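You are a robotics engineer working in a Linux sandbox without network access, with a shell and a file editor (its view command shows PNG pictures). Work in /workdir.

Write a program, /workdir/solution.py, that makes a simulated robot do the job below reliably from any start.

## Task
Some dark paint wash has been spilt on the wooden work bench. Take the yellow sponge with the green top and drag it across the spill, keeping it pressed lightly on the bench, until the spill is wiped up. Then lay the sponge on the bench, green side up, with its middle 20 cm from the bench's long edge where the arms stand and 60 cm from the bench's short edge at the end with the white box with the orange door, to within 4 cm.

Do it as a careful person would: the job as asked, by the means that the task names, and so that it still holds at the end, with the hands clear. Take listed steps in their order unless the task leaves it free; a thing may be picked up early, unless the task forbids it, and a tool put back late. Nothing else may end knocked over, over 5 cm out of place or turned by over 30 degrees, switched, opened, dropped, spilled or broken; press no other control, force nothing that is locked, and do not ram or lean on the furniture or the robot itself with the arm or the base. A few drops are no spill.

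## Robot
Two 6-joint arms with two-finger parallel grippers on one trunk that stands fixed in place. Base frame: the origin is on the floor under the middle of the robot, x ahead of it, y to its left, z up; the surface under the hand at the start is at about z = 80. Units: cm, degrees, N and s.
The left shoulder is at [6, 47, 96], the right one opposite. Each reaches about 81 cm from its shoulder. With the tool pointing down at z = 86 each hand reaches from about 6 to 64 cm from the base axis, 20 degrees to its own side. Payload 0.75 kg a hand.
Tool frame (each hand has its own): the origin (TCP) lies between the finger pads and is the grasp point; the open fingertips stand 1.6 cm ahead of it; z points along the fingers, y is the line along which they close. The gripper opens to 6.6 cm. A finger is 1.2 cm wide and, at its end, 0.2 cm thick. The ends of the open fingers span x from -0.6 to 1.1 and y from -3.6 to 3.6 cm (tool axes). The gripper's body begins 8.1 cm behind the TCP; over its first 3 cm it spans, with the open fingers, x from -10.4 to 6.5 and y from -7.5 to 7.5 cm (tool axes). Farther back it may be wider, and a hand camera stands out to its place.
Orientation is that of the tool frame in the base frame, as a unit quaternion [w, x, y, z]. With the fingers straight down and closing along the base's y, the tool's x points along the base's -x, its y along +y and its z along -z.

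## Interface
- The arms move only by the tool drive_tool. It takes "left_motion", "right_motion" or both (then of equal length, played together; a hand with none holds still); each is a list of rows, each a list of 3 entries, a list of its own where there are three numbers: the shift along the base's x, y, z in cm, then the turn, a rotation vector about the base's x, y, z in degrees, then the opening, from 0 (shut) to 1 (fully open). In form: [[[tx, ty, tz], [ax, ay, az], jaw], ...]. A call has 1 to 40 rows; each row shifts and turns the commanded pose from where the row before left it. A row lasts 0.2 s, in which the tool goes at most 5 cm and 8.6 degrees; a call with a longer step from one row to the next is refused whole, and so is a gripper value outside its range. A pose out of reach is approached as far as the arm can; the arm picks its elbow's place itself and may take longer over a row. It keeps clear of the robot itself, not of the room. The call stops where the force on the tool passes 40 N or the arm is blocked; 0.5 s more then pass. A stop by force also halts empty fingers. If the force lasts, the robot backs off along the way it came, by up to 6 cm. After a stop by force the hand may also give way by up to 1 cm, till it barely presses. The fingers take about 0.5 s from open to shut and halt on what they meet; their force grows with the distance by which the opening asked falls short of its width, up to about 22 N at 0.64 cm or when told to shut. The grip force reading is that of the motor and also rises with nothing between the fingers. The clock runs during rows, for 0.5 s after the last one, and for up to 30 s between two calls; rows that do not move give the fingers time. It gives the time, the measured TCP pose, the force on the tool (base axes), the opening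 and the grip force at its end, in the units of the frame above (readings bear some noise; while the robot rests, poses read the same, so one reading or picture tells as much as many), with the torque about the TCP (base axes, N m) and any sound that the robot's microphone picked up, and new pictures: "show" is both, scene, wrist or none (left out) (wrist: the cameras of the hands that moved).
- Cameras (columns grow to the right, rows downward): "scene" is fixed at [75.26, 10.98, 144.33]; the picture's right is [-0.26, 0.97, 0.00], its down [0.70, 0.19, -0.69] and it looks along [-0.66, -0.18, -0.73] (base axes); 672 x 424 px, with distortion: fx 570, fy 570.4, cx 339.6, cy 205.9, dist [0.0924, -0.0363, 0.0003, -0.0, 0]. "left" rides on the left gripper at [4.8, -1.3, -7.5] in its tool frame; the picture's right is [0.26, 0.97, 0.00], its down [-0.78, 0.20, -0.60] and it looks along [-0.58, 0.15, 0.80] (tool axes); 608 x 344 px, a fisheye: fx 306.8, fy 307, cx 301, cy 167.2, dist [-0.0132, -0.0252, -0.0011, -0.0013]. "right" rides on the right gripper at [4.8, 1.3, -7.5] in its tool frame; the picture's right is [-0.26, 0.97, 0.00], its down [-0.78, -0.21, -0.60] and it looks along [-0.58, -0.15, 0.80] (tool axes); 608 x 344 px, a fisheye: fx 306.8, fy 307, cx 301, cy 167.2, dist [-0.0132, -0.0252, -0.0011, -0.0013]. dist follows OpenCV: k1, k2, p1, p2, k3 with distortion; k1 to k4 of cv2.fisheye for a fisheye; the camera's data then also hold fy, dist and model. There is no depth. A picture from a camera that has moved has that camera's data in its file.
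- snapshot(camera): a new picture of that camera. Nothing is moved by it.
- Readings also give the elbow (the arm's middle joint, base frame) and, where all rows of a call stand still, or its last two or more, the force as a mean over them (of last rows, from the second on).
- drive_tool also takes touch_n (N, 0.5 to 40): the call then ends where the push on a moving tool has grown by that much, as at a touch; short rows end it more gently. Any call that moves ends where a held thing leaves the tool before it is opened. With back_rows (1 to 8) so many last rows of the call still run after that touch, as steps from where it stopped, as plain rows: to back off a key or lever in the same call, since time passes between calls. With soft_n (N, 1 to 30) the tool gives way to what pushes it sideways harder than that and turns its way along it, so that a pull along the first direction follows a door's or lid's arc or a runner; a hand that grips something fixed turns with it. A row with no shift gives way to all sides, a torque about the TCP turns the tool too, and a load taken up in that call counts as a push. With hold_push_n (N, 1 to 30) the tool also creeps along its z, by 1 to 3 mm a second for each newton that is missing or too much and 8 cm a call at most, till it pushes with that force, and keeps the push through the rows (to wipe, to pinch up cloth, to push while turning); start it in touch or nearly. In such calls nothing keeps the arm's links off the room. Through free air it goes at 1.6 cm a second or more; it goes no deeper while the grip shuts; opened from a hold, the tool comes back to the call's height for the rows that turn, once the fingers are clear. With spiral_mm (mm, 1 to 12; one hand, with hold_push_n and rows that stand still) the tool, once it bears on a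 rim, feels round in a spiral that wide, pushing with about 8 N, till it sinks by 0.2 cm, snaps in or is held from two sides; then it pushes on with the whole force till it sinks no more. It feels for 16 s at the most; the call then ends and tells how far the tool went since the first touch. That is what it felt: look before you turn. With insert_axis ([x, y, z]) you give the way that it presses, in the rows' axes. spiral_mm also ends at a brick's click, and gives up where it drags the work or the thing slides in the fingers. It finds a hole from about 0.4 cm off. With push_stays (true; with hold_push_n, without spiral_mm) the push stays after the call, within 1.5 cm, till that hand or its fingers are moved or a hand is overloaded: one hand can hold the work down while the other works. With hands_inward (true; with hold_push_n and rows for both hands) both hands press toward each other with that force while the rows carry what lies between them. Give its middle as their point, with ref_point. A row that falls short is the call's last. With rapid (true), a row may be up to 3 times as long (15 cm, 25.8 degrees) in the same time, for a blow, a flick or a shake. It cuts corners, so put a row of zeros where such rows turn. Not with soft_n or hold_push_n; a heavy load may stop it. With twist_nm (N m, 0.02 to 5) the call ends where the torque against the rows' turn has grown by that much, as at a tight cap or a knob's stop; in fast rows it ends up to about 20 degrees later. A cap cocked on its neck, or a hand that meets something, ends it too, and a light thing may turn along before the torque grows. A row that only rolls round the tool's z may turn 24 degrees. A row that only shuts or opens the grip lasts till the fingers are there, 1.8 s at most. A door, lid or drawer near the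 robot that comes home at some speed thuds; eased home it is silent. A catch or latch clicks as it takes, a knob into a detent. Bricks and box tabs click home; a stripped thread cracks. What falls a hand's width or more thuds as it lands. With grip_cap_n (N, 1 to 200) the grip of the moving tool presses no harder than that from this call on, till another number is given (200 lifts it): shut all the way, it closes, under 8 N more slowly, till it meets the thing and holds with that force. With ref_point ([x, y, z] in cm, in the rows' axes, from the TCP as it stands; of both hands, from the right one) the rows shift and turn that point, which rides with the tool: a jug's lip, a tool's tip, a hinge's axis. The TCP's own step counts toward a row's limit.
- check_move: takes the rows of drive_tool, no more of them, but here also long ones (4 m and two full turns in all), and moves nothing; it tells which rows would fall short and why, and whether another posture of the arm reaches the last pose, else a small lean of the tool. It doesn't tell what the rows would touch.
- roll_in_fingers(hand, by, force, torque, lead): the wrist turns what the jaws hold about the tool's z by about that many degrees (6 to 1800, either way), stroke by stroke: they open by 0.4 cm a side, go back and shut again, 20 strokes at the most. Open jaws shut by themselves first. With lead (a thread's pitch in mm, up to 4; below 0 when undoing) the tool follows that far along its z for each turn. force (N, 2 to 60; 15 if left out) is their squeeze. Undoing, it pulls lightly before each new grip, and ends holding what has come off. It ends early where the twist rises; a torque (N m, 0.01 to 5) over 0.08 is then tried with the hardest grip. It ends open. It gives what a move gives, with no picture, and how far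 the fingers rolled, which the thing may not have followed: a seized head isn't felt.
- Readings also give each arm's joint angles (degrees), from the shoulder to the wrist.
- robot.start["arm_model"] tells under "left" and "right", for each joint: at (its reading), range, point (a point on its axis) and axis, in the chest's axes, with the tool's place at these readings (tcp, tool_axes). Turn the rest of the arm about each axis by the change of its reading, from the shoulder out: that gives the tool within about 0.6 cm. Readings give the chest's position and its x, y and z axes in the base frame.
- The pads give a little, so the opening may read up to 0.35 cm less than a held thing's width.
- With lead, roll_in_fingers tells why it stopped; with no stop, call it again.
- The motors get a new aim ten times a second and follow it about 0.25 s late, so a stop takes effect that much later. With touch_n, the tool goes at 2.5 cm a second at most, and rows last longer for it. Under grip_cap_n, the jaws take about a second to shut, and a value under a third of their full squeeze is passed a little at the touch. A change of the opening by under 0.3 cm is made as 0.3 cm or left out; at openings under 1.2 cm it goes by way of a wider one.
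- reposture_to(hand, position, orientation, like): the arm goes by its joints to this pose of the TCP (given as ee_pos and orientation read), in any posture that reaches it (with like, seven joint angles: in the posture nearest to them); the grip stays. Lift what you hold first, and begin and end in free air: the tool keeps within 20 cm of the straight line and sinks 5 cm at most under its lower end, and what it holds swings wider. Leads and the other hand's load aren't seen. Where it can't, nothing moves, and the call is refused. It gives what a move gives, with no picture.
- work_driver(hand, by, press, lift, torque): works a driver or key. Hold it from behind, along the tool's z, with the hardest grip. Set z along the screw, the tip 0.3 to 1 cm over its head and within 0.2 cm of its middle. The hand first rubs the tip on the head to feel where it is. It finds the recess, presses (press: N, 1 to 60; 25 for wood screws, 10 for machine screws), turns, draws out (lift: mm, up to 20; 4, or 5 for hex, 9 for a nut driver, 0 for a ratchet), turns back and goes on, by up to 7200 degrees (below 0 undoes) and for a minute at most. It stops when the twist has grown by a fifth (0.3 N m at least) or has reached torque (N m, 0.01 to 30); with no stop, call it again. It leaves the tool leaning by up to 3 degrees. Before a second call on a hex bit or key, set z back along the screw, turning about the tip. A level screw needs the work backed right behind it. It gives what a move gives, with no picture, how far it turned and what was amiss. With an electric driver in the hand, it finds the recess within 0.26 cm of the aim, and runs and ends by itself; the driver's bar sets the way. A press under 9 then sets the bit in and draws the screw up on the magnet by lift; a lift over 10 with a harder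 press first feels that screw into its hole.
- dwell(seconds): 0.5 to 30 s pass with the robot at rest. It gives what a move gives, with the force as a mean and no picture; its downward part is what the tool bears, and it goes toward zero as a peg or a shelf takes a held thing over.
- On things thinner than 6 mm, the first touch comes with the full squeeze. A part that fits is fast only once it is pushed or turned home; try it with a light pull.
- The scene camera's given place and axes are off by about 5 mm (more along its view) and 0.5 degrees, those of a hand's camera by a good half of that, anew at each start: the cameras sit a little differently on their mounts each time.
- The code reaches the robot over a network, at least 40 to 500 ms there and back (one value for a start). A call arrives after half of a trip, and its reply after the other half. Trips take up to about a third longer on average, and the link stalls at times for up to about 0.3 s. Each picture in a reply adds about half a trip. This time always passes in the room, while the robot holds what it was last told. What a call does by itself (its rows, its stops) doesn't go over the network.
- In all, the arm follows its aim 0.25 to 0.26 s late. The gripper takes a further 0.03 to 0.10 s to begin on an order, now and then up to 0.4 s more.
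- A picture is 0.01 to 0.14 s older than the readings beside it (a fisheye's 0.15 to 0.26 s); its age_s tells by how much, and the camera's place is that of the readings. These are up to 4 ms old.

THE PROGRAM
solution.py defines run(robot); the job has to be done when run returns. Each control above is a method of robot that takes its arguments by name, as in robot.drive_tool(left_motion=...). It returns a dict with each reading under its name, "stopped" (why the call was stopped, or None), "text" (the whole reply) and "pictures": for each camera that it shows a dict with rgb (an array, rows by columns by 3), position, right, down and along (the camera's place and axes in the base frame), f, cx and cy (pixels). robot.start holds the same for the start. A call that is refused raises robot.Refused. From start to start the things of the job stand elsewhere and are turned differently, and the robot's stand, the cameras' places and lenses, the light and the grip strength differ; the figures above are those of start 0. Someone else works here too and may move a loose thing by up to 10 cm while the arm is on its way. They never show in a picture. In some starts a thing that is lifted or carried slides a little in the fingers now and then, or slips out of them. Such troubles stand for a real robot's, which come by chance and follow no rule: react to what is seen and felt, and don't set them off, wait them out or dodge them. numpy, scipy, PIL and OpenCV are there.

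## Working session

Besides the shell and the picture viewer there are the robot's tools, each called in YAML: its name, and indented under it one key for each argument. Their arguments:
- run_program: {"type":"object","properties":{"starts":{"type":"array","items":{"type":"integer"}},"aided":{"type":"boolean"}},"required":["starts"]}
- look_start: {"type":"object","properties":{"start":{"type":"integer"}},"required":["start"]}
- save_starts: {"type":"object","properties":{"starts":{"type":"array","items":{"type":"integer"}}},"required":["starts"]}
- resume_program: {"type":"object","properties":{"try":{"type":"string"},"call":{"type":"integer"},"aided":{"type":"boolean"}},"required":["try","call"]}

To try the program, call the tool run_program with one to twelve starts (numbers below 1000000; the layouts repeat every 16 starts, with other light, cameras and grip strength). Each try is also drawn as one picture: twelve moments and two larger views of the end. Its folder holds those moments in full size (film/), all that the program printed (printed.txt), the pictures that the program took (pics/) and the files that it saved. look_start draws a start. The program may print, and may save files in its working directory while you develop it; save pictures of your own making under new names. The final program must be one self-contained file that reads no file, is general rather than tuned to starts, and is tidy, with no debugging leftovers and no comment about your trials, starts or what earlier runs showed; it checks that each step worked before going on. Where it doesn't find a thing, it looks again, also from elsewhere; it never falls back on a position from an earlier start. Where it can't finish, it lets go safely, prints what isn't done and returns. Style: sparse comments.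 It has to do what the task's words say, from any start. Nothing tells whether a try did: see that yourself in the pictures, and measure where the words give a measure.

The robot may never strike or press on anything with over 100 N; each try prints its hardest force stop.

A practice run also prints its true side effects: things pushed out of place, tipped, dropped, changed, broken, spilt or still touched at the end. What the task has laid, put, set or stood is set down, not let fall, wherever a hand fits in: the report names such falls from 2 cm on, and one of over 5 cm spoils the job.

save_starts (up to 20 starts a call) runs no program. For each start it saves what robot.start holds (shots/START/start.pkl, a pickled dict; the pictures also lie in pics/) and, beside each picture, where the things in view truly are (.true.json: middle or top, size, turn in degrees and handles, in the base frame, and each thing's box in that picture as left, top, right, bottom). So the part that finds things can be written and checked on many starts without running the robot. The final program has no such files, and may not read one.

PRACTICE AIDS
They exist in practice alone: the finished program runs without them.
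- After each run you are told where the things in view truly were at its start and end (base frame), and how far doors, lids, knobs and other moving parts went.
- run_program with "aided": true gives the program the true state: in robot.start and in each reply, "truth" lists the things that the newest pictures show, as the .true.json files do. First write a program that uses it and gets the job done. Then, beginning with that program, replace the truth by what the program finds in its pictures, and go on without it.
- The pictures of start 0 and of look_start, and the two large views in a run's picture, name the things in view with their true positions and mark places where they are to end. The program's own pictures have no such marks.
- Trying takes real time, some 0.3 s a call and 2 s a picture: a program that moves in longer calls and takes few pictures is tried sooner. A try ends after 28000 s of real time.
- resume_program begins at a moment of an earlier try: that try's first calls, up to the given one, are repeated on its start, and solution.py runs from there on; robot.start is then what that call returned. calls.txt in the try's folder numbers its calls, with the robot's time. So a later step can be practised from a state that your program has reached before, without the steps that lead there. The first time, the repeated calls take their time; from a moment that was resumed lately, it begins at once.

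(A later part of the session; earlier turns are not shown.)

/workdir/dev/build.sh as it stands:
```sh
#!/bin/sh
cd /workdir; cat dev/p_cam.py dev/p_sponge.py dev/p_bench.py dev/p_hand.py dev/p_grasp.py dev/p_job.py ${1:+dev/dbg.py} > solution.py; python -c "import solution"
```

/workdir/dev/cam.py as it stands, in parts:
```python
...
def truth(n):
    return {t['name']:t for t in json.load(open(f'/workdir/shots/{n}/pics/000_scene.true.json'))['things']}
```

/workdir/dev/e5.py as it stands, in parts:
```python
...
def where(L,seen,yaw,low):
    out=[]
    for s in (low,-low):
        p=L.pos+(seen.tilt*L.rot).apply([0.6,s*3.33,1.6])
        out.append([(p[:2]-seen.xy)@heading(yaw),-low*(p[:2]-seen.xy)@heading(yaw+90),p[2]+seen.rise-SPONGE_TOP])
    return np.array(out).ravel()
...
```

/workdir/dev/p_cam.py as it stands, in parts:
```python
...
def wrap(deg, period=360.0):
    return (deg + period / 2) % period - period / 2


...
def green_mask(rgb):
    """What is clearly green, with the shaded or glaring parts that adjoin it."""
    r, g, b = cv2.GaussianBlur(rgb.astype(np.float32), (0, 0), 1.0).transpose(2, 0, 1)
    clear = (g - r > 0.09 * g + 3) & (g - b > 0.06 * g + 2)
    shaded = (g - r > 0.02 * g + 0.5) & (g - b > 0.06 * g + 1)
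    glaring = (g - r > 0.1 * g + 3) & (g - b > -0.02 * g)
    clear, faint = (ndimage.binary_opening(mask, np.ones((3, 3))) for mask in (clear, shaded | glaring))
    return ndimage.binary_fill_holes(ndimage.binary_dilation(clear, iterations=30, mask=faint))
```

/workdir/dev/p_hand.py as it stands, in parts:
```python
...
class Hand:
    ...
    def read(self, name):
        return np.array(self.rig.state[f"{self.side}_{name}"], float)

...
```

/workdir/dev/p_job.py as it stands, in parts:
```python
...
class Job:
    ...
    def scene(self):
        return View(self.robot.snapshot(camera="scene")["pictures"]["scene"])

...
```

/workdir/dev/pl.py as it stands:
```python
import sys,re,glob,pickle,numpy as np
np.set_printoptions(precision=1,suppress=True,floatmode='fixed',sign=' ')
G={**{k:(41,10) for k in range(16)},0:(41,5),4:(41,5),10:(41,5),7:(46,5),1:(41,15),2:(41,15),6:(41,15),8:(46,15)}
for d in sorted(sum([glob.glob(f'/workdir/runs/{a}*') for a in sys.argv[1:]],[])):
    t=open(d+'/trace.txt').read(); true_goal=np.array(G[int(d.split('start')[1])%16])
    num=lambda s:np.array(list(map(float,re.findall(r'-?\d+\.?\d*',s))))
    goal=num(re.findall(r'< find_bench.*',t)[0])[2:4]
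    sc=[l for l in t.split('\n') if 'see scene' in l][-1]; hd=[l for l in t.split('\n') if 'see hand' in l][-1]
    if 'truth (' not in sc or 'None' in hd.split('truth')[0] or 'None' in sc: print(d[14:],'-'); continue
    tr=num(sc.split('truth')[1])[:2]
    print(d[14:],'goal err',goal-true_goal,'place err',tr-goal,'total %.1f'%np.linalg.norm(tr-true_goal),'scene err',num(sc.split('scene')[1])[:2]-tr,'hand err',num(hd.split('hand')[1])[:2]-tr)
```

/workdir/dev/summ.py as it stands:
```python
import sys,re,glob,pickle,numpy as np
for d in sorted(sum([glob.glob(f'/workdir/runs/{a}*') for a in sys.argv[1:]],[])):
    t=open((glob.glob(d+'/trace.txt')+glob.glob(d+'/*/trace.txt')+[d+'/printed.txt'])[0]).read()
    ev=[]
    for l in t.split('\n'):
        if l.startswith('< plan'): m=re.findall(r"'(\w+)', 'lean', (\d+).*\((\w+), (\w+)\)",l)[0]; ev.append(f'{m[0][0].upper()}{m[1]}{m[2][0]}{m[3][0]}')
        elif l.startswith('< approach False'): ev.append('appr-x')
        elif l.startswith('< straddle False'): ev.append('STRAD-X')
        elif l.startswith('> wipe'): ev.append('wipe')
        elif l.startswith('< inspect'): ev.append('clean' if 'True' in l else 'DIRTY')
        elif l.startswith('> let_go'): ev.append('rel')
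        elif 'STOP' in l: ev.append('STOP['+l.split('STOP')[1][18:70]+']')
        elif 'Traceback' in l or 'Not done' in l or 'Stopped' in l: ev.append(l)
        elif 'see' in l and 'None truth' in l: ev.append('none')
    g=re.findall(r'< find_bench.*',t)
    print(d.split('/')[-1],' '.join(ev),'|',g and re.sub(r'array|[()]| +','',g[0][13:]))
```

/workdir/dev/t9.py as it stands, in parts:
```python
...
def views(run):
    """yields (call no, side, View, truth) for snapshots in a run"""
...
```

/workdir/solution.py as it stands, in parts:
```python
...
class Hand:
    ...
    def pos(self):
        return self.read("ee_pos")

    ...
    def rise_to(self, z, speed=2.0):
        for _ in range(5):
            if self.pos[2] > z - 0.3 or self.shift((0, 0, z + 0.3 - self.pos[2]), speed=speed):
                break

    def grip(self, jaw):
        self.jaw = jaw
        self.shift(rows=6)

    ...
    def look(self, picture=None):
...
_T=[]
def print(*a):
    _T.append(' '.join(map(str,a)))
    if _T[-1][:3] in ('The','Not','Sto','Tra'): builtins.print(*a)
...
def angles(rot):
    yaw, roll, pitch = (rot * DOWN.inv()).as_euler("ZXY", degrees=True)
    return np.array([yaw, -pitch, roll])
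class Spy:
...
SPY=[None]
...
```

```bash
cd /workdir; python dev/summ.py 017; python dev/pl.py 017; sed -n '/> straddle/,$p' runs/017_start36/trace.txt | cut -c1-165 | grep -v "rP d \[[^0]" | head -120
```

```text
017_start25 L30TT appr-x L30TT wipe clean rel | [21.27,-50.49],[41.2,9.53]
017_start27 L30TT appr-x L30TT wipe clean rel | [20.,-50.38],[40.,9.62]
017_start28 L30TT wipe clean rel | [22.07,-49.75],[42.12,10.23]
017_start31 L30TT wipe clean rel | [20.3,-49.81],[40.18,10.23]
017_start32 R30TT wipe clean rel | [20.36,-54.28],[40.48,5.68]
017_start36 R30TT STRAD-X rel R20TT wipe clean rel none none none none none none none none none none none none none Stopped: the sponge wasn't found lying green side up. Not done: the sponge isn't laid at its place. | [21.5,-54.9],[41.5,5.1]
017_start37 L30TT appr-x L30TT wipe clean rel | [20.75,-49.98],[41.45,9.79]
017_start38 L25TT wipe clean rel | [21.29,-45.14],[41.21,14.89]
017_start39 R30TT wipe clean rel | [26.48,-55.19],[46.47,4.81]
017_start40 L30TT wipe clean rel | [26.76,-45.28],[46.75,14.72]
017_start41 L30TT appr-x none L30TT wipe clean rel | [21.09,-50.38],[41.07,9.63]
017_start42 R25TT wipe clean rel | [19.75,-55.],[39.75,5.]
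017_start25 goal err [ 0.2 -0.5] place err [ 0.0 -0.2] total 0.7 scene err [-0.2 -0.5] hand err [ 0.2  0.3]
017_start27 goal err [-1.0 -0.4] place err [-0.3 -0.5] total 1.6 scene err [-0.2 -0.3] hand err [ 0.3  0.6]
017_start28 goal err [ 1.1  0.2] place err [ 0.3  0.3] total 1.5 scene err [ 0.3 -1.7] hand err [-0.3 -0.2]
017_start31 goal err [-0.8  0.2] place err [-0.3 -1.0] total 1.4 scene err [-0.7  0.1] hand err [ 0.4  0.8]
017_start32 goal err [-0.5  0.7] place err [ 0.1  0.8] total 1.6 scene err [-0.1  0.3] hand err [ 0.1 -0.3]
017_start36 -
017_start37 goal err [ 0.5 -0.2] place err [ 0.4  0.6] total 1.0 scene err [ 0.0 -0.5] hand err [-0.4 -0.6]
017_start38 goal err [ 0.2 -0.1] place err [-0.3 -0.7] total 0.8 scene err [-0.4  0.6] hand err [ 0.2  0.6]
017_start39 goal err [ 0.5 -0.2] place err [ 0.3 -0.0] total 0.8 scene err [ 0.6 -0.7] hand err [-0.2  0.4]
017_start40 goal err [ 0.8 -0.3] place err [ 0.4  0.4] total 1.1 scene err [ 0.6  0.3] hand err [-0.3 -0.5]
017_start41 goal err [ 0.1 -0.4] place err [-0.2 -0.5] total 0.9 scene err [-0.3  0.0] hand err [ 0.3  0.5]
017_start42 goal err [-1.2  0.0] place err [ 0.5  0.2] total 0.8 scene err [-0.9 -0.7] hand err [-0.2  0.1]
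> straddle at #20
    #21 21s r  d [-0.48  0.29 -1.52] p [30.17  3.99 85.21] [36.3 29.1 15.3] F [-7.8, -17.3, 2.9] g 6.59 0.1 
  #22 see hand ([30.2, 4.81], 36.3, 0.19, [-6.6, -9.0]) truth ([29.6, 5.1, 81.6], 39.0, 0)
  follow False toes [-4.15  2.31] [-0.73  0.86] dyaw 0.2
< straddle False
> let_go at #22
    #23 22s r  d [0. 0. 1.] p [30.14  3.97 85.26] [36.  28.5 15. ] F [-4.8, -11.4, -2.4] g 6.59 0.2 
    #24 24s r  d [0. 0. 0.] p [30.16  4.02 85.33] [36.  28.5 15. ] F [-5.1, -10.1, -2.5] g 6.59 0.0 
    #25 25s r  d [0.  0.  1.5] p [30.03  3.75 85.31] [35.8 27.3 14.4] F [-1.7, -2.1, -9.9] g 6.59 0.0 
    #26 26s r  d [0.   0.   1.52] p [30.07  3.82 86.73] [35.6 27.1 14.4] F [0.1, -2.5, -10.4] g 6.59 0.1 
  #27 see hand ([29.51, 5.13], 36.7, -0.33, [-1.0, -1.4]) truth ([29.6, 5.1, 81.6], 39.0, 0)
    #28 28s r  d [0.  0.  1.5] p [30.08  3.86 88.23] [35.7 27.  14.3] F [-0.9, -2.2, -9.7] g 6.59 0.1 
  #29 see hand ([29.63, 5.17], 36.6, -0.25, [-1.3, -2.2]) truth ([29.6, 5.1, 81.6], 39.0, 0)
    #30 29s r  d [0.   0.   4.07] p [30.15  4.08 92.28] [35.6 27.  14.3] F [-0.9, -2.6, -9.8] g 6.59 0.1 
< let_go None
    #31 32s r  d [ -1.15 -42.08   7.72] p [ 29.54 -37.25 102.67] [0.5 2.3 1.8] F [12.5, 5.8, 4.6] g 6.59 0.1 
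  #32 see scene ([30.08, 5.38], 39.1, 0.02, [-0.1, -0.1]) truth ([29.6, 5.1, 81.6], 39.0, 0)
> plan at #32
< plan ('right', 'lean', 20, 'low', -1, 'yaw', 39, (True, True))
> approach at #32
    #33 36s r  d [-1.45 41.06 -9.76] p [27.57  3.01 92.63] [38.1 19.9  0.1] F [-7.6, -20.5, -2.8] g 6.59 0.0 
    #34 37s r  d [0.52 0.8  0.28] p [27.9   4.02 92.85] [39.9 20.1 -0.2] F [-7.4, -21.7, -3.0] g 6.59 0.0 
  #35 see hand ([29.35, 5.14], 36.8, -0.02, [-1.4, -2.0]) truth ([29.6, 5.1, 81.6], 39.0, 0)
  follow True toes [-3.43  3.22] [8.07 7.78] dyaw -3.0
    #36 39s r  d [ 1.83 -0.57 -4.17] p [29.82  3.61 88.34] [36.1 18.5 15.5] F [5.5, 11.4, 2.0] g 6.59 0.1 
  #37 see hand ([29.65, 5.18], 36.0, -0.09, [-1.8, -2.6]) truth ([29.6, 5.1, 81.6], 39.0, 0)
  follow True toes [-4.25  2.25] [2.66 4.11] dyaw -0.4
    #38 40s r  d [ 0.65  0.46 -1.59] p [30.48  4.27 87.74] [35.9 19.9 17.7] F [0.9, 5.4, 5.6] g 6.59 0.0 
    #39 41s r  d [-0.01 -0.2  -0.99] p [30.57  4.05 86.65] [35.8 19.  17.3] F [-1.3, -1.0, 3.9] g 6.59 0.2 
  #40 see hand ([29.55, 5.16], 36.5, -0.15, [-1.1, -1.8]) truth ([29.6, 5.1, 81.6], 39.0, 0)
  follow True toes [-4.26  2.16] [0.77 2.54] dyaw 0.5
< approach True
> straddle at #40
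    #41 42s r  d [-0.3   0.17 -1.64] p [30.45  4.04 84.93] [36.2 18.6 16.1] F [-0.5, -3.3, 4.9] g 6.59 0.0 
  #42 see hand ([29.59, 5.1], 36.7, 0.03, [-2.3, -2.7]) truth ([29.6, 5.1, 81.6], 39.0, 0)
  follow True toes [-4.24  2.26] [-0.64  0.82] dyaw 0.3
    #43 44s r  d [-0.62  0.76 -0.09] p [29.81  4.74 84.94] [36.4 19.3 16.7] F [2.0, 1.3, 5.7] g 6.59 0.0 
    #44 45s r  d [-0.36  0.58 -0.25] p [29.3   4.84 84.27] [36.1 18.7 16.6] F [-7.7, -18.2, 2.5] g 6.59 0.1 
    #45 46s r  d [-0.13  0.85 -0.06] p [29.19  5.91 84.34] [37.  19.6 12.7] F [-8.5, -19.0, 2.2] g 6.59 0.1 
    #46 48s r  d [-0.29  0.13 -0.27] p [28.85  6.01 83.96] [36.6 19.   8.1] F [-8.8, -21.1, 1.5] g 6.59 0.2 
    #47 48s r  d [-0.14  0.3  -0.22] p [28.72  6.22 83.6 ] [36.5 19.2  4.5] F [-7.1, -22.5, 1.8] g 6.59 0.1 
  #48 see hand ([29.01, 6.37], 36.7, -0.05, [-3.2, -5.3]) truth ([29.1, 6.4, 81.6], 39.0, 0)
  follow True toes [-3.31  3.34] [-1.29 -1.43] dyaw 0.1
    #49 50s r  d [ 0.22  0.26 -0.54] p [28.69  6.65 83.18] [36.9 18.   5.6] F [-9.7, -22.7, 0.9] g 6.59 0.0 
  #50 see hand ([28.77, 6.64], 36.7, -0.07, [-5.1, -7.4]) truth ([28.9, 6.7, 81.6], 39.0, 0)
  follow True toes [-3.36  3.29] [-1.62 -1.97] dyaw -0.3
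< straddle True
> shut at #50
    #51 52s r  d [0. 0. 0.] p [28.76  6.95 83.41] [36.9 18.   5.8] F [-4.0, -6.8, 5.2] g 3.01 30.9 
< shut (None, 'ahead 0.06 lean 20.9 rest 83.18')
> wipe at #52
    #53 53s r  d [0.   0.   1.27] p [28.7   6.7  83.46] [37.4 17.3  5.1] F [-3.7, -8.3, -3.1] g 3.01 31.6 
    #54 54s r  d [0.   0.   1.22] p [28.54  6.32 83.57] [37.2 16.1  4.6] F [-3.9, -4.7, -7.2] g 3.01 30.2 
    #55 55s r  d [0.   0.   1.11] p [28.57  6.21 83.97] [36.8 15.3  4.1] F [-1.4, -1.6, -10.3] g 3.01 30.0 
    #56 56s r  d [0.   0.   0.71] p [28.57  6.19 84.69] [36.8 15.5  4.2] F [-1.0, -2.4, -10.2] g 3.01 30.4 
    #57 57s r  d [ 0.   0.  -0.8] p [28.64  6.42 84.8 ] [36.8 16.   4.7] F [3.4, 10.0, -3.8] g 3.01 30.6 
    #58 59s r  d [  4.04 -14.2   -0.12] p [32.79 -7.36 85.23] [46.6 21.5 10.1] F [9.7, 15.7, -4.9] g 3.01 30.3 
    #59 60s r  d [-0.11 -0.42 -0.55] p [32.74 -7.91 84.72] [47.  21.3  9.1] F [11.5, 14.5, -5.2] g 3.01 30.7 
    #60 63s rP d [0. 0. 0.] p [33.06 -7.64 84.3 ] [47.  23.6  9.2] F [3.9, 2.4, 6.7] g 3.01 30.7 
    #61 65s rP d [0. 0. 0.] p [33.09 -7.61 83.99] [47.3 24.   9.2] F [1.8, 1.0, 10.0] g 3.01 30.1 
    #62 68s rP d [0. 0. 0.] p [33.1  -7.59 83.97] [47.2 24.1  9.3] F [1.0, 0.0, 10.2] g 3.01 30.0 
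    #63 71s rP d [0. 0. 0.] p [33.15 -7.55 83.87] [47.3 24.4  9.3] F [1.6, 0.5, 12.9] g 3.01 30.2 
    #76 92s r  d [0.  0.  1.5] p [34.44 -5.45 82.6 ] [46.7 22.4  8.8] F [0.9, -2.1, -5.7] g 3.01 30.8 
    #77 93s r  d [0.   0.   1.41] p [33.81 -5.64 83.04] [46.7 20.6  8.8] F [-1.1, -2.5, -9.7] g 3.01 30.9 
    #78 94s r  d [0.   0.   0.97] p [33.78 -5.6  83.99] [46.8 20.6  8.8] F [-1.7, -3.0, -9.9] g 3.01 31.0 
    #79 94s r  d [ 0.   0.  -0.8] p [33.96 -5.38 84.16] [46.8 21.4  8.8] F [4.8, 5.5, -4.1] g 3.01 30.8 
    #80 98s r  d [  5.33 -24.13  -0.15] p [ 39.36 -28.88  84.55] [28.6 23.3  9.2] F [13.6, 7.6, -8.6] g 3.01 30.7 
    #81 98s r  d [-0.07 -0.63 -0.54] p [ 39.3  -29.59  84.4 ] [27.6 22.9  9.4] F [11.0, 5.1, -2.4] g 3.01 30.7 
< wipe None
> inspect at #81
    #83 101s l  d [  1.11 -37.09  -1.38] p [30.16  1.26 98.68] [-59.7  -0.2  -0.4] F [-11.5, 22.0, -7.9] g 6.59 0.1 
    #85 104s l  d [-1.16 36.74  1.32] p [ 29.01  37.34 100.26] [-0.9  0.3  0.1] F [11.9, -7.2, 2.6] g 6.59 0.0 
< inspect (True, np.float64(51.0))
    #86 106s r  d [ 0.79 12.16  0.  ] p [ 39.9  -17.93  84.74] [27.3 23.5  9. ] F [-12.3, -10.2, 1.3] g 3.01 30.3 
    #87 109s r  d [ 1.56 22.98 -0.73] p [41.71  5.07 83.52] [55.6 22.5  8.8] F [-17.0, -21.8, 0.7] g 3.01 30.0 
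> release at #87
    #88 112s rP d [0. 0. 0.] p [41.98  5.47 82.55] [55.9 23.6  8.7] F [-5.1, -6.3, 7.5] g 3.01 30.4 
    #89 114s rP d [0. 0. 0.] p [41.99  5.49 82.55] [55.9 23.6  8.7] F [6.9, 7.1, 11.5] g 3.01 30.6 
> let_go at #89
    #90 115s r  d [0. 0. 1.] p [41.97  5.46 82.57] [55.9 23.6  8.7] F [1.4, 1.8, 0.1] g 3.01 30.4 
    #91 118s r  d [0. 0. 0.] p [41.77  5.21 82.56] [55.8 22.4  8.8] F [-6.9, -9.2, 1.5] g 6.59 0.0 
    #92 119s r  d [0.  0.  1.5] p [41.54  4.94 82.62] [55.6 21.1  8.8] F [-10.9, -14.9, -3.5] g 6.59 0.0 
    #93 120s r  d [0.   0.   1.44] p [41.39  4.84 83.07] [55.5 20.1  8.8] F [-4.6, -7.7, -7.2] g 6.59 0.0 
    #94 121s r  d [0.   0.   0.99] p [41.36  4.79 83.43] [55.4 19.5  8.9] F [-2.1, -3.5, -9.3] g 6.59 0.0 
    #95 122s r  d [0.   0.   0.63] p [41.37  4.84 84.07] [55.5 19.5  8.9] F [-0.7, -1.0, -9.0] g 6.59 0.0 
  #96 see hand None truth ([41.5, 5.2, 83.2], 58.0, 2)
    #97 125s rP d [0. 0. 0.] p [41.72  5.26 83.64] [55.7 22.1  8.7] F [8.6, 11.6, 2.3] g 6.59 0.0 
    #98 128s rP d [0. 0. 0.] p [41.91  5.5  82.37] [56.  23.5  8.7] F [5.0, 5.8, 12.5] g 6.59 0.0 
    #99 130s rP d [0. 0. 0.] p [41.91  5.49 82.37] [56.  23.5  8.7] F [0.3, 0.8, 9.5] g 6.59 0.1 
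    #100 133s rP d [0. 0. 0.] p [41.91  5.49 82.37] [55.9 23.4  8.8] F [-0.8, -1.8, 10.9] g 6.59 0.1 
    #101 134s r  d [0. 0. 1.] p [41.84  5.47 82.41] [56.3 23.3  8.5] F [-7.5, -9.8, 0.9] g 6.59 0.1 
    #102 135s r  d [0. 0. 0.] p [41.77  5.4  82.39] [56.2 23.   8.7] F [-9.1, -12.3, 2.2] g 6.59 0.0 
    #103 137s r  d [0.  0.  1.5] p [41.56  5.11 82.39] [56.1 21.6  8.7] F [-2.6, -5.1, -3.5] g 6.59 0.1 
    #104 138s r  d [0.  0.  1.5] p [41.3   4.8  82.57] [55.8 20.1  8.9] F [-4.8, -5.5, -6.0] g 6.59 0.0 
    #105 139s r  d [0.   0.   1.32] p [41.27  4.77 83.46] [55.7 19.6  8.9] F [-2.6, -2.8, -9.2] g 6.59 0.0 
  #106 see hand None truth ([41.4, 5.1, 82.6], 57.0, 1)
    #107 142s rP d [0. 0. 0.] p [41.72  5.26 83.2 ] [55.8 22.3  8.8] F [9.1, 12.8, 2.6] g 6.59 0.1 
    #108 145s rP d [0. 0. 0.] p [41.93  5.49 82.38] [55.9 23.4  8.7] F [6.8, 9.7, 10.1] g 6.59 0.1 
    #109 147s rP d [0. 0. 0.] p [41.93  5.48 82.38] [55.9 23.5  8.7] F [5.6, 8.2, 10.7] g 6.59 0.0 
    #110 150s rP d [0. 0. 0.] p [41.94  5.48 82.38] [55.9 23.4  8.8] F [3.1, 4.5, 12.0] g 6.59 0.2 
    #111 151s r  d [-0.37  0.25  1.  ] p [41.63  5.32 82.39] [59.3 23.   8.3] F [-10.0, -13.7, 3.0] g 6.59 0.0 
    #112 153s r  d [0. 0. 0.] p [41.57  5.31 82.41] [59.4 22.9  8.5] F [-7.9, -12.2, 2.2] g 6.59 0.0 
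    #113 154s r  d [0.  0.  1.5] p [41.18  5.13 82.55] [58.9 21.5  8.9] F [-10.2, -16.3, -2.5] g 6.59 0.0 
    #114 155s r  d [0.   0.   1.36] p [41.08  5.04 82.95] [58.9 20.6  9.1] F [-0.1, -0.6, -5.6] g 6.59 0.1 
    #115 156s r  d [0.   0.   0.96] p [41.15  5.12 83.7 ] [58.8 20.3  9. ] F [-5.7, -7.7, -7.0] g 6.59 0.3 
  #116 see hand ([41.24, 5.45], 57.2, -1.57, [0.1, -2.7]) truth ([41.3, 5.5, 82.9], 60.0, 2)
    #117 159s rP d [0. 0. 0.] p [41.58  5.61 83.39] [59.1 22.8  8.7] F [5.9, 7.0, 4.7] g 6.59 0.2 
    #118 162s rP d [0. 0. 0.] p [41.63  5.7  82.41] [59.1 23.4  8.8] F [10.4, 12.1, 8.9] g 6.59 0.1 
    #119 165s rP d [0. 0. 0.] p [41.62  5.7  82.41] [59.1 23.4  8.8] F [2.3, 3.1, 10.8] g 6.59 0.1 
    #120 167s rP d [0. 0. 0.] p [41.63  5.7  82.4 ] [59.1 23.5  8.7] F [1.6, 1.5, 11.9] g 6.59 0.0 
    #121 168s r  d [ 0.37 -0.25  1.  ] p [41.67  5.76 82.38] [57.3 23.3  8.5] F [3.2, 6.3, 4.0] g 6.59 0.1 
    #122 170s r  d [0. 0. 0.] p [41.68  5.75 82.39] [56.9 23.3  8.6] F [3.6, 6.0, 4.4] g 6.59 0.1 
    #123 171s r  d [0.  0.  1.5] p [41.48  5.42 82.41] [56.5 21.8  8.7] F [3.1, 5.0, -2.9] g 6.59 0.1 
    #124 172s r  d [0.   0.   1.48] p [41.22  4.91 82.45] [55.8 19.9  8.8] F [-5.6, -4.0, -7.9] g 6.59 0.0 
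    #125 174s r  d [0.   0.   1.44] p [41.23  4.79 83.48] [55.8 19.7  8.9] F [-2.0, -2.4, -10.2] g 6.59 0.0 
  #126 see hand None truth ([41.4, 5.2, 82.7], 56.0, 0)
    #127 177s rP d [0. 0. 0.] p [41.69  5.31 83.28] [55.8 22.3  8.7] F [6.3, 8.6, 2.8] g 6.59 0.1 
    #128 179s rP d [0. 0. 0.] p [41.85  5.5  82.39] [55.9 23.4  8.7] F [-0.8, -0.5, 9.9] g 6.59 0.1 
    #129 182s rP d [0. 0. 0.] p [41.85  5.49 82.39] [55.9 23.4  8.7] F [-2.7, -2.7, 9.9] g 6.59 0.0 
    #130 184s rP d [0. 0. 0.] p [41.87  5.5  82.39] [55.9 23.4  8.8] F [5.9, 8.2, 12.8] g 6.59 0.1 
```

```bash
cd /workdir; python dev/t9.py 017_start36 22 50 52 96 116 126; sed -n '/#130 /,$p' runs/017_start36/trace.txt | cut -c1-165 | head -24; grep "rP d \[[^0]" runs/017_start36/trace.txt | cut -c1-150
```

```text
22 right ([29.6, 5.1, 81.6], 39.0)
   blobs [(49, array([28.9 ,  4.17]))]
   best [30.2   4.81 36.28  0.19 -6.58 -9.01] misfit 0.11 [36 12] 65 [np.float64(0.5), np.float64(0.5), np.float64(0.5), np.float64(0.5)]
   <__main__.Sighting object at 0x7f2c58d72900>
50 right ([28.9, 6.7, 81.6], 39.0)
   blobs [(51, array([27.28,  5.76]))]
   best [28.77  6.64 36.67 -0.07 -5.14 -7.43] misfit 0.12 [24 17] 58 [np.float64(0.48), np.float64(0.48), np.float64(0.48), np.float64(0.48)]
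   <__main__.Sighting object at 0x7f2c58dab890>
52 right ([29.0, 7.1, 81.7], 40.0)
   blobs [(24, array([27.4 ,  6.01]))]
   best [29.54  5.28 38.9  -1.21  8.07 -7.92] misfit 1.22 [19  5] 68 [np.float64(2.63), np.float64(2.63), np.float64(3.12), np.float64(3.12)]
   None
96 right ([41.5, 5.2, 83.2], 58.0)
   blobs [(92, array([41.26,  4.91]))]
   best [ 41.05   4.9  145.45   0.13  -4.15   6.68] misfit 0.27 [ 2 13] 30 [np.float64(1.27), np.float64(1.27), np.float64(1.27), np.float64(1.27)]
   None
116 right ([41.3, 5.5, 82.9], 60.0)
   blobs [(85, array([40.81,  4.86]))]
   best [41.24  5.45 57.2  -1.57  0.08 -2.74] misfit 0.00 [13  8] 33 [np.float64(1.03), np.float64(1.03), np.float64(1.03), np.float64(0.21)]
   <__main__.Sighting object at 0x7f2c58dab890>
126 right ([41.4, 5.2, 82.7], 56.0)
   blobs [(82, array([40.76,  4.44]))]
   best [41.32  5.26 53.76 -1.32  0.42  0.48] misfit 0.06 [16  1] 27 [np.float64(1.56), np.float64(1.56), np.float64(0.26), np.float64(1.56)]
   None
    #130 184s rP d [0. 0. 0.] p [41.87  5.5  82.39] [55.9 23.4  8.8] F [5.9, 8.2, 12.8] g 6.59 0.1 
    #131 186s r  d [-0.62  0.42  1.  ] p [41.22  5.66 82.46] [61.  22.8  8.7] F [3.7, 5.9, 3.8] g 6.59 0.1 
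    #132 188s r  d [0. 0. 0.] p [41.19  5.69 82.43] [61.3 22.8  8.9] F [-1.6, -2.5, 3.8] g 6.59 0.1 
    #133 189s r  d [0.  0.  1.5] p [40.91  5.39 82.47] [61.1 21.5  9. ] F [-10.6, -14.0, -3.7] g 6.59 0.2 
    #134 190s r  d [0.   0.   1.46] p [40.81  5.22 82.91] [60.7 20.5  9.2] F [-3.3, -4.5, -7.1] g 6.59 0.1 
    #135 191s r  d [0.   0.   1.02] p [40.71  5.12 83.3 ] [60.7 19.8  9.4] F [-1.3, -3.2, -9.0] g 6.59 0.0 
    #136 192s r  d [0.   0.   0.63] p [40.79  5.21 83.94] [60.7 20.   9.3] F [0.2, 0.5, -7.4] g 6.59 0.0 
  #137 see hand None truth ([40.9, 5.6, 83.1], 61.0, 2)
    #138 195s rP d [0. 0. 0.] p [41.16  5.64 83.49] [60.8 22.2  8.9] F [9.8, 12.3, 1.0] g 6.59 0.0 
    #139 198s rP d [0. 0. 0.] p [41.33  5.89 82.39] [61.  23.5  8.7] F [7.8, 9.3, 13.0] g 6.59 0.1 
    #140 200s rP d [0. 0. 0.] p [41.33  5.88 82.4 ] [61.1 23.5  8.7] F [0.7, -0.2, 9.8] g 6.59 0.1 
    #141 203s rP d [0. 0. 0.] p [41.34  5.88 82.39] [61.  23.6  8.8] F [7.8, 9.8, 12.8] g 6.56 0.0 
    #142 206s r  d [0.   0.   9.91] p [40.86  5.38 88.13] [60.8 19.8  9.4] F [-2.0, -2.3, -9.8] g 6.59 0.1 
    #143 207s r  d [0.   0.   4.17] p [41.08  5.68 93.  ] [60.9 20.4  9.3] F [-6.4, -8.1, -8.3] g 6.59 0.0 
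< let_go None
< release None
    #144 210s r  d [-12.08 -43.68   7.  ] p [ 29.39 -37.3  102.74] [ 0.4  2.1 -0.5] F [12.5, 6.6, 3.9] g 6.59 0.1 
  #145 see scene None truth ([29.8, -37.7, 101.9], -1.0, 21)
    #146 212s l  d [-4.24 -9.68  3.61] p [ 24.56  28.44 103.76] [0.1 0.3 0.1] F [-7.5, 8.5, -8.5] g 6.59 0.0 
  #147 see hand None truth ([29.7, -37.7, 101.9], -1.0, 21)
    #148 213s l  d [ -0.06 -14.44   0.24] p [ 24.6   14.02 104.06] [0.  0.1 0.5] F [-7.0, 14.5, -8.8] g 6.59 0.0 
  #149 see hand None truth ([29.7, -37.8, 101.9], -1.0, 21)
    #150 215s l  d [ -0.1  -12.02  -0.06] p [ 24.53   1.85 103.82] [-0.3 -0.2  0.1] F [-9.0, 22.9, -9.7] g 6.59 0.0 
  #151 see hand None truth ([29.6, -37.8, 101.9], -1.0, 21)
    #64 73s rP d [ 9.42 -9.53  0.  ] p [ 41.55 -16.41  83.57] [47.9 23.9  9.8] F [-17.8, -2.4, 9.0] g 3.01 30.6 
    #65 74s rP d [ 1.02 -0.67  0.  ] p [ 42.53 -17.14  83.55] [47.9 23.8  9.7] F [-18.0, -3.9, 8.7] g 3.01 30.8 
    #66 75s rP d [1.91 2.05 0.  ] p [ 45.01 -16.13  83.52] [47.3 23.3  9.2] F [-17.7, -13.0, 7.0] g 3.01 30.8 
    #67 76s rP d [-0.57  1.04  0.  ] p [ 45.   -15.74  83.53] [46.7 23.3  9.1] F [-11.2, -14.9, 9.4] g 3.01 30.5 
    #68 79s rP d [-10.45   9.94   0.  ] p [35.14 -5.72 83.15] [47.  23.7  8.6] F [1.2, -11.0, 9.8] g 3.04 31.2 
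    #69 81s rP d [-2.46 -2.06  0.  ] p [32.65 -6.6  83.15] [47.4 24.8  8.8] F [16.7, 16.5, 5.7] g 3.01 30.2 
    #70 82s rP d [ 0.03 -1.18  0.  ] p [32.14 -7.3  83.15] [47.8 25.1  9.3] F [11.4, 20.2, 5.6] g 3.01 30.2 
    #71 84s rP d [10.43 -9.78  0.  ] p [ 41.43 -17.25  82.88] [47.9 23.9  9.7] F [-16.7, -3.9, 8.3] g 3.04 31.2 
    #72 85s rP d [1.14 0.17 0.  ] p [ 42.47 -17.29  82.86] [47.9 23.6  9.8] F [-20.3, -9.1, 10.8] g 3.01 30.7 
    #73 87s rP d [1.97 2.2  0.  ] p [ 45.03 -15.89  82.84] [47.  23.3  9.4] F [-16.6, -12.2, 5.9] g 3.01 30.5 
    #74 88s rP d [-0.59  0.8   0.  ] p [ 45.02 -15.67  82.82] [46.6 23.3  9.1] F [-7.2, -11.8, 8.6] g 3.01 30.6 
    #75 91s rP d [-10.47   9.87   0.  ] p [34.92 -5.61 82.51] [47.  23.4  8.7] F [-1.3, -11.5, 6.8] g 3.04 31.1 
```

View /workdir/dev/m.jpg

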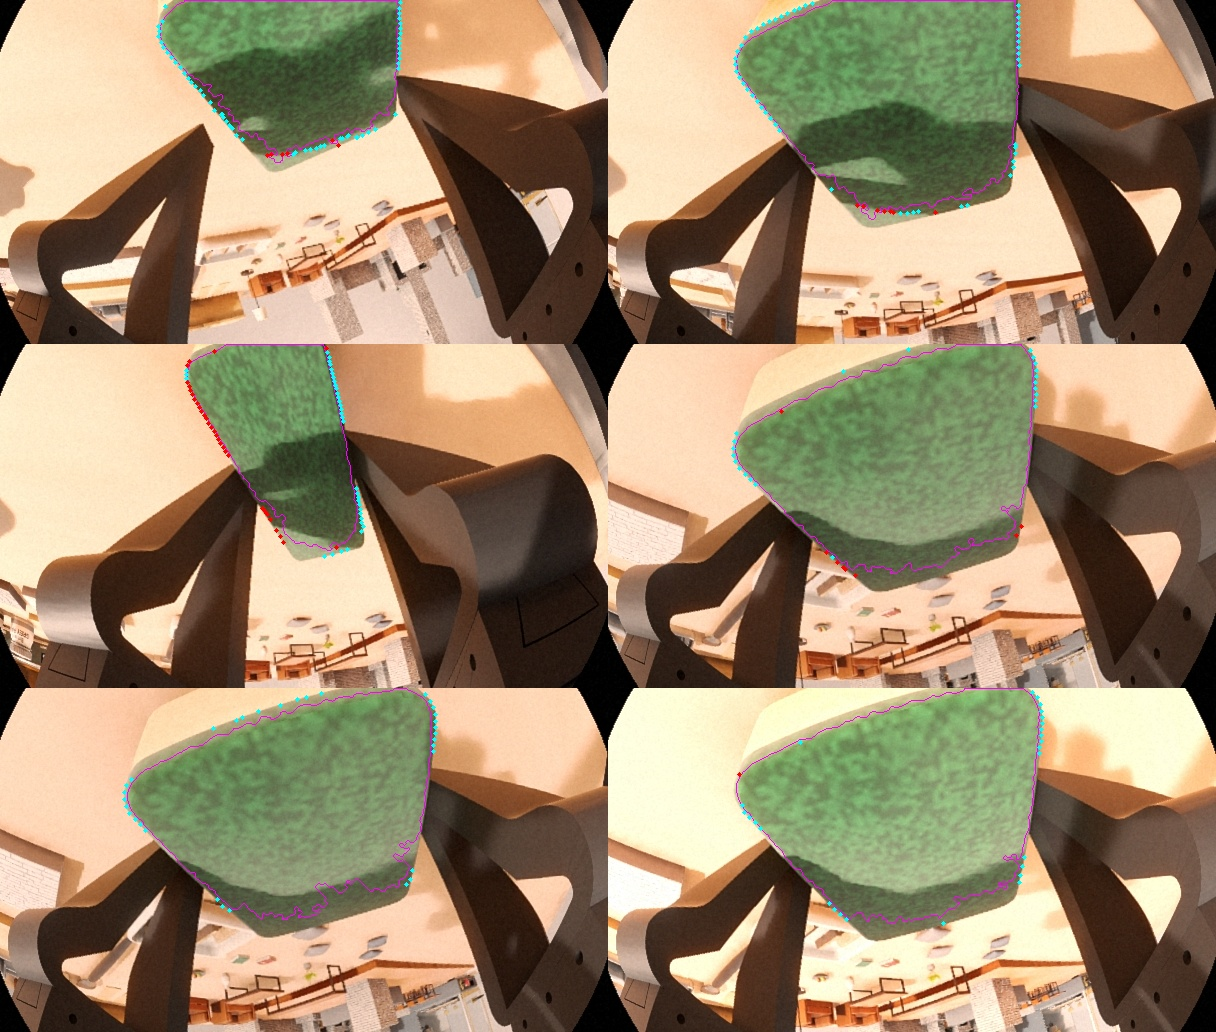

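```bash
cd /workdir; cat dev/x1.py; cat > dev/x2.py <<'EOF'
def run(robot):
    _T.clear(); SPY[0]=robot=Spy(robot)
    class Rig: pass
    rig=Rig(); rig.robot=robot; rig.state=dict(robot.start)
    import pickle
    rig.state.setdefault('arm_model',{s:{'point':[[0,0,0],[6,47*k,0]]} for s,k in (('left',1),('right',-1))})
    hand=Hand(rig,'right')
    def tr(tag):
        hand.look(); builtins.print(tag,hand.pos,hand.gap,angles(hand.rot),robot.tr())
    tr('start')
    hand.grip(0.0); tr('shut')
    hand.grip(1.0); tr('open')
    hand.rise_to(hand.pos[2]+1.5,speed=0.6); tr('up')
    hand.rise_to(hand.pos[2]+1.5,speed=0.6); tr('up')
EOF
sh dev/build.sh dbg; cat dev/x2.py >> solution.py
```

```text
def run(robot):
    _T.clear(); SPY[0]=robot=Spy(robot)
    try:
        s0=pickle.load(open('/workdir/shots/24/start.pkl','rb')) if False else None
        class Rig: pass
        rig=Rig(); rig.robot=robot
        rig.state=dict(robot.dwell(seconds=0.5)); rig.state['arm_model']={s:{'point':[0,np.array([6,47*k,0])]} for s,k in (('left',1),('right',-1))}
        hand=Hand(rig,'left')
        g=Grasp(hand,Sighting([36.3,-7.5,127,0,0,0]),30,1)
        find_sponge(hand.look(),8.0)
        for k in range(3):
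            g.set_down()
            find_sponge(hand.look(),8.0)
        rest=hand.pos[2]
        hand.shift((0,0,1),speed=1)
        for h in (1.2,2.6,4):
            hand.rise_to(rest+h,speed=0.6); find_sponge(hand.look(),8.0)
    except Exception: print(traceback.format_exc())
    builtins.print('\n'.join(l[:150] for l in _T))
```

resume_program:
  try: "017_start36"
  call: 95
  aided: true

```text
start 36: the program ran to its end; ended at 131 s after 9 calls; force stops 0; side effects: none; picture: runs/018_start36/film.png
truly, at the start (base frame, cm): sponge middle [29.6, 5.1, 81.6], turned 39.0 degrees; bench front strip top [35.0, 60.0, 80.0], turned -90.0 degrees; miniature cushion middle [51.0, 17.5, 80.4], turned -86.0 degrees; miniature log middle [52.9, 11.0, 80.7], turned -90.0 degrees; miniature log middle [53.2, 7.9, 80.7], turned -90.0 degrees; miniature log middle [53.8, 9.8, 80.7], turned -90.0 degrees; log dish middle [53.5, 8.5, 80.7], turned -90.0 degrees; miniature cushion middle [50.4, 27.4, 80.4], turned -122.0 degrees; miniature log middle [54.1, 6.2, 80.7], turned -90.0 degrees; miniature cushion middle [53.8, 21.6, 80.4], turned -55.0 degrees; miniature book middle [58.0, 13.6, 80.2], turned -55.0 degrees; grey brick panel middle [55.0, -19.5, 80.5], turned -93.0 degrees; miniature book middle [58.0, 19.0, 80.2], turned -105.0 degrees; miniature book middle [58.6, 16.3, 80.2], turned -80.0 degrees; white brick panel middle [54.5, -6.0, 80.5], turned -88.0 degrees; miniature cushion middle [53.2, 30.8, 80.4], turned -78.0 degrees
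truly, at the end (base frame, cm): sponge middle [41.5, 5.4, 81.6], turned 58.0 degrees; bench front strip top [35.0, 60.0, 80.0], turned -90.0 degrees; miniature log middle [53.2, 7.9, 80.7], turned -90.0 degrees; log dish middle [53.5, 8.5, 80.7], turned -90.0 degrees; miniature log middle [54.1, 6.2, 80.7], turned -90.0 degrees; miniature log middle [52.9, 11.0, 80.7], turned -90.0 degrees; miniature log middle [53.8, 9.8, 80.7], turned -90.0 degrees; miniature cushion middle [51.0, 17.5, 80.4], turned -86.0 degrees; white brick panel middle [54.5, -6.0, 80.5], turned -88.0 degrees; miniature book middle [58.0, 13.6, 80.2], turned -55.0 degrees; miniature book middle [58.6, 16.3, 80.2], turned -80.0 degrees; miniature cushion middle [53.8, 21.6, 80.4], turned -55.0 degrees; miniature book middle [58.0, 19.0, 80.2], turned -105.0 degrees; miniature fruit bowl middle [63.5, 14.5, 80.4], turned -90.0 degrees; miniature cushion middle [50.4, 27.4, 80.4], turned -122.0 degrees; miniature vase middle [63.5, 18.0, 80.8], turned -90.0 degrees
start [41.38  4.83 84.04] 6.59 [55.49 19.5   8.86] ([41.5, 5.2, 83.2], 58.0, 2)
shut [41.41  5.02 84.49] 3.01 [55.43 20.14  9.08] ([41.6, 5.4, 82.9], 58.0, 7)
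open [41.41  4.93 84.61] 6.59 [55.6  19.98  8.99] ([41.5, 5.4, 81.6], 58.0, 0)
up [41.38  4.9  85.88] 6.59 [55.57 19.57  8.96] ([41.5, 5.4, 81.6], 58.0, 0)
up [41.45  5.04 87.62] 6.59 [55.84 19.65  9.01] ([41.5, 5.4, 81.6], 58.0, 0)
```

```bash
cd /workdir; cat > dev/tl.py <<'EOF'
import sys,re,glob,numpy as np
for d in sorted(sum([glob.glob(f'/workdir/runs/{a}*') for a in sys.argv[1:]],[])):
    t=open(d+'/trace.txt').read()
    for blk in t.split('> approach')[1:]:
        if '> shut' not in blk: continue
        pre=blk.split('> shut')[0]
        T=[m for m in re.findall(r'see hand \(\[.*?\], .*?, .*?, \[(.*?), (.*?)\]\)',pre)]
        held=re.findall(r'see scene.*truth.*, (\d+)\)',blk)
        print(d[14:],' '.join(f'({float(a):4.1f},{float(b):4.1f})' for a,b in T))
EOF
python dev/tl.py 015 017
```

```text
015_start24 (-2.2, 1.2) (-3.1, 1.2) (-2.7, 1.7) (-2.8, 1.4) (-2.5, 0.7) (-2.4, 1.2)
015_start25 ( 1.9,-2.4) ( 2.2,-1.8) ( 1.4,-1.8) ( 1.7,-1.4) ( 1.4,-1.6) ( 1.5,-1.5)
015_start25 ( 0.1, 0.8) ( 0.6, 1.2) ( 0.3, 0.6) ( 0.2, 1.1) ( 0.7, 0.6) ( 0.5, 0.7)
015_start26 ( 0.3,-1.1) (-0.7,-0.3) ( 0.3,-0.4) (-0.3,-0.2) ( 0.4,-0.2) ( 0.2,-0.3)
015_start27 ( 2.0,-2.6) ( 2.1,-2.2) ( 2.4,-1.9) ( 2.3,-1.7) ( 2.0,-1.8) ( 2.1,-1.7)
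015_start27 ( 1.5,-3.3) ( 2.0,-2.8) ( 1.5,-2.9) ( 2.0,-2.9) ( 2.2,-3.1) ( 2.2,-3.0)
015_start27 ( 2.6,-3.1) ( 2.0,-2.9) ( 2.1,-2.9) ( 2.2,-2.7) ( 2.4,-3.0) ( 2.6,-3.1) ( 2.7,-3.1)
015_start27 ( 0.3, 2.1) ( 0.4, 2.3) ( 0.4, 2.3) ( 0.3, 2.3) ( 0.0, 2.2) ( 0.1, 2.0)
015_start28 ( 0.0, 0.5) (-0.2, 0.3) ( 0.1, 0.3) ( 0.5, 0.1) ( 0.6, 0.8) ( 0.8, 1.0)
015_start29 (-0.1,-3.1) ( 1.1,-4.1) ( 0.7,-3.5) ( 0.9,-3.5) ( 0.3,-2.9) ( 0.3,-2.4) ( 0.3,-2.4) ( 0.5,-2.6)
015_start30 (-0.8, 1.3) ( 0.7, 2.6) ( 0.1, 1.5) ( 0.2, 2.2) (-0.5, 2.3) (-0.3, 2.3)
015_start31 ( 0.3,-2.8) ( 0.7,-1.8) ( 0.6,-1.6) ( 0.6,-1.4) ( 0.5,-2.2) ( 0.3,-2.2)
015_start32 (-1.0,-1.8) (-2.3,-1.5) (-1.8,-1.0) (-2.2,-0.7) (-1.3,-1.3) (-1.2,-1.5)
015_start33 (-0.7, 3.7) (-1.1, 3.5) (-1.2, 3.5) (-1.2, 3.8) (-0.4, 3.4) (-0.2, 3.4)
015_start34 ( 0.9,-0.5) (-0.1,-0.0) ( 0.6,-0.8) ( 1.2,-0.4) ( 1.2,-0.7) ( 1.3,-0.7)
015_start35 ( 3.2,-1.1) ( 3.7, 0.2) ( 3.6,-0.1) ( 3.7, 0.2) ( 3.7,-1.5) ( 3.9,-1.3) ( 3.7,-1.2)
017_start25 ( 2.2,-2.5) ( 2.3,-1.5) ( 1.8,-1.9) ( 1.7,-1.4) ( 1.6,-1.6) ( 1.5,-1.5)
017_start27 ( 2.3,-2.3) ( 2.6,-1.9) ( 2.7,-1.4) ( 2.7,-1.4) ( 2.7,-1.4) ( 2.6,-1.5) ( 2.5,-1.5)
017_start28 ( 0.5, 0.4) ( 0.7, 0.0) ( 0.5, 0.1) ( 0.8, 0.1) ( 0.8, 0.8) ( 1.5, 1.2)
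017_start31 ( 0.2,-2.8) ( 0.6,-1.9) ( 0.6,-1.5) ( 0.6,-1.5) ( 0.4,-1.5) ( 0.2,-2.2) ( 0.3,-2.2)
017_start32 (-0.5,-1.2) (-1.9,-1.4) (-1.7, 0.0) (-1.5,-0.2) (-1.8,-0.2) (-0.8,-0.8) (-0.9,-1.0)
017_start36 (-1.4,-2.0) (-1.8,-2.6) (-1.1,-1.8) (-2.3,-2.7) (-3.2,-5.3) (-5.1,-7.4)
017_start37 ( 1.1, 2.6) ( 0.5, 2.7) (-0.5, 1.5) (-0.0, 2.4) (-0.1, 2.0) ( 0.5, 2.1)
017_start38 ( 2.6,-2.0) ( 2.3,-1.2) ( 2.2,-1.9) ( 2.2,-1.7) ( 1.6,-2.4) ( 1.9,-2.5)
017_start39 ( 0.1, 0.0) (-0.8, 0.6) (-0.7, 1.3) (-0.5, 1.4) (-0.1, 0.8) (-0.1, 0.5)
017_start40 (-2.7, 1.7) (-2.3, 1.6) (-2.4, 1.7) (-2.5, 1.8) (-2.2, 1.4) (-2.1, 1.6)
017_start41 ( 1.9,-1.9) ( 2.0,-1.9) ( 1.9,-1.6) ( 1.8,-1.5) ( 1.4,-1.8) ( 1.7,-1.5)
017_start42 (-0.1,-0.3) (-0.2,-0.2) (-0.1,-0.1) (-0.4,-0.3) ( 0.2,-0.4) (-0.1,-0.5)
```

```bash
cd /workdir; python - <<'EOF'
import pickle,cv2,numpy as np
log=pickle.load(open('/workdir/runs/017_start36/log.pkl','rb'))
for n,cols,rows in ((22,(275,330),range(130,180,6)),(50,(265,350),range(190,236,6)),(96,(290,380),range(200,256,6))):
    im=cv2.GaussianBlur(log[n][2]['pictures']['right']['rgb'].astype(np.float32),(0,0),1)
    for c in cols: print(n,c,[im[r,c].round().astype(int).tolist() for r in rows])
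im=cv2.GaussianBlur(log[96][2]['pictures']['right']['rgb'].astype(np.float32),(0,0),1)
print([im[r,200].round().astype(int).tolist() for r in range(0,60,5)])
EOF
cat > dev/t17.py <<'EOF'
# stability of find_sponge under colour casts: reference = untinted fit with the run's median tilt
exec(open('dev/t9.py').read().split("if __name__")[0])
import glob,copy,pickle,os
from multiprocessing import Pool
old={}; exec(open('dev/old_cam.py').read()+open('dev/old_sponge.py').read(),old)
CASTS=((1,1,1),(1.08,1,0.92),(0.92,1,1.08),(0.95,1,0.92),(1.05,1,1.08))
def one(run):
    out=[]
    for n,side,v,tr in views(run):
        if not tr or not v.hand or v.hand[2]<6.4 or n==0 or n>45 or tr['centre'][2]>81.7: continue
        if np.linalg.norm(v.hand[0][:2]-tr['centre'][:2])>8 or v.hand[0][2]>87 and n%2: continue
        rgb=v.rgb; row=[]
        for c in CASTS:
            v.rgb=np.where(rgb>=253,rgb,np.clip(rgb*np.array(c),0,255)).astype(np.uint8)
            row.append([(lambda s:[np.nan]*6 if s is None else [*(s.xy-tr['centre'][:2]),wrap(s.yaw-tr['yaw'],180),s.rise,*s.tilt.as_rotvec(degrees=True)[:2]])(f(v,8.0)) for f in (old['find_sponge'],find_sponge)])
        out.append((n,np.array(row)))
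    ref=np.nanmedian([r[0,0] for n,r in out],0)
    return [(run,n,r-ref) for n,r in out]
runs=[d.split('/')[-1] for a in sys.argv[1:] for d in sorted(glob.glob(f'runs/{a}*'))]
with Pool(4) as p: R=sum(p.map(one,runs),[])
D=np.array([r[2] for r in R]); T=np.linalg.norm(D[...,4:],axis=-1); X=np.linalg.norm(D[...,:2],axis=-1)
print(len(R),'views')
for k,c in enumerate(CASTS): print(c,*[f'| none {np.isnan(T[:,k,j]).sum():3d} tilt>3 {(T[:,k,j]>3).sum():3d} xy>.5 {(X[:,k,j]>.5).sum():3d} rise>.4 {(abs(D[:,k,j,3])>.4).sum():3d}' for j in (0,1)])
print([(r[0],r[1],k) for r,t in zip(R,T) for k in range(len(CASTS)) if not t[k,1]<3][:50])
EOF
cp dev/p_cam.py dev/old_cam.py; python - <<'EOF'
s=open('/workdir/dev/p_cam.py').read()
s=s.replace("    clear, faint = (ndimage.binary_opening(mask, np.ones((3, 3))) for mask in (clear, shaded | glaring))","    dull = (g > 0.93 * r) & (g - b > 0.1 * g) & (b > 0.6 * g) & (r < 0.6 * np.percentile(r, 95))\n    clear, faint = (ndimage.binary_opening(mask, np.ones((3, 3))) for mask in (clear, shaded | glaring | dull))")
open('/workdir/dev/p_cam.py','w').write(s)
EOF
nproc; time python dev/t17.py 017 015_start2[469] 015_start3[0345]
```

```text
22 275 [[84, 93, 61], [83, 93, 59], [88, 94, 63], [90, 95, 63], [124, 127, 92], [177, 182, 141], [179, 176, 137], [233, 212, 180], [255, 231, 198]]
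22 330 [[85, 90, 60], [97, 105, 68], [142, 146, 107], [192, 181, 143], [254, 229, 196], [255, 232, 200], [254, 231, 198], [254, 233, 201], [255, 230, 197]]
50 265 [[76, 86, 56], [82, 92, 60], [86, 90, 60], [119, 131, 92], [173, 179, 140], [181, 183, 143], [194, 184, 145], [254, 228, 195]]
50 350 [[80, 79, 53], [88, 94, 60], [102, 101, 66], [162, 135, 100], [254, 227, 194], [254, 226, 193], [254, 227, 194], [254, 229, 195]]
96 290 [[115, 130, 94], [86, 96, 67], [85, 92, 65], [87, 95, 67], [89, 95, 67], [97, 97, 71], [105, 100, 73], [130, 112, 82], [254, 216, 185], [254, 215, 184]]
96 380 [[95, 92, 70], [104, 102, 73], [114, 108, 76], [234, 203, 170], [255, 219, 188], [255, 216, 186], [254, 217, 186], [254, 210, 177], [253, 207, 174], [253, 209, 177]]
[[254, 217, 168], [254, 220, 173], [252, 217, 170], [254, 222, 174], [255, 225, 177], [254, 224, 179], [254, 226, 181], [253, 229, 185], [235, 209, 169], [181, 164, 127], [161, 156, 115], [126, 142, 91]]
2
104 views
(1, 1, 1) | none   0 tilt>3   1 xy>.5   3 rise>.4   0 | none   0 tilt>3   0 xy>.5   3 rise>.4   0
(1.08, 1, 0.92) | none   6 tilt>3   1 xy>.5   2 rise>.4   0 | none   6 tilt>3   1 xy>.5   3 rise>.4   0
(0.92, 1, 1.08) | none   1 tilt>3   0 xy>.5   2 rise>.4   1 | none   1 tilt>3   0 xy>.5   2 rise>.4   1
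(0.95, 1, 0.92) | none   4 tilt>3   0 xy>.5   1 rise>.4   1 | none   3 tilt>3   1 xy>.5   1 rise>.4   1
(1.05, 1, 1.08) | none  14 tilt>3   3 xy>.5   2 rise>.4   0 | none  10 tilt>3   1 xy>.5   2 rise>.4   0
[('017_start31', 32, 4), ('017_start32', 14, 3), ('017_start32', 16, 3), ('017_start32', 31, 2), ('017_start32', 31, 3), ('017_start32', 31, 4), ('017_start36', 20, 1), ('017_start36', 22, 1), ('017_start36', 27, 1), ('017_start36', 40, 1), ('017_start36', 42, 1), ('017_start39', 27, 4), ('017_start39', 29, 1), ('017_start39', 29, 4), ('017_start40', 31, 1), ('017_start40', 31, 4), ('017_start42', 33, 4), ('015_start29', 36, 4), ('015_start29', 38, 4), ('015_start29', 40, 4), ('015_start30', 25, 3), ('015_start30', 33, 4), ('015_start35', 37, 4)]
real	0m42.905s
user	1m21.877s
sys	0m1.995s
```

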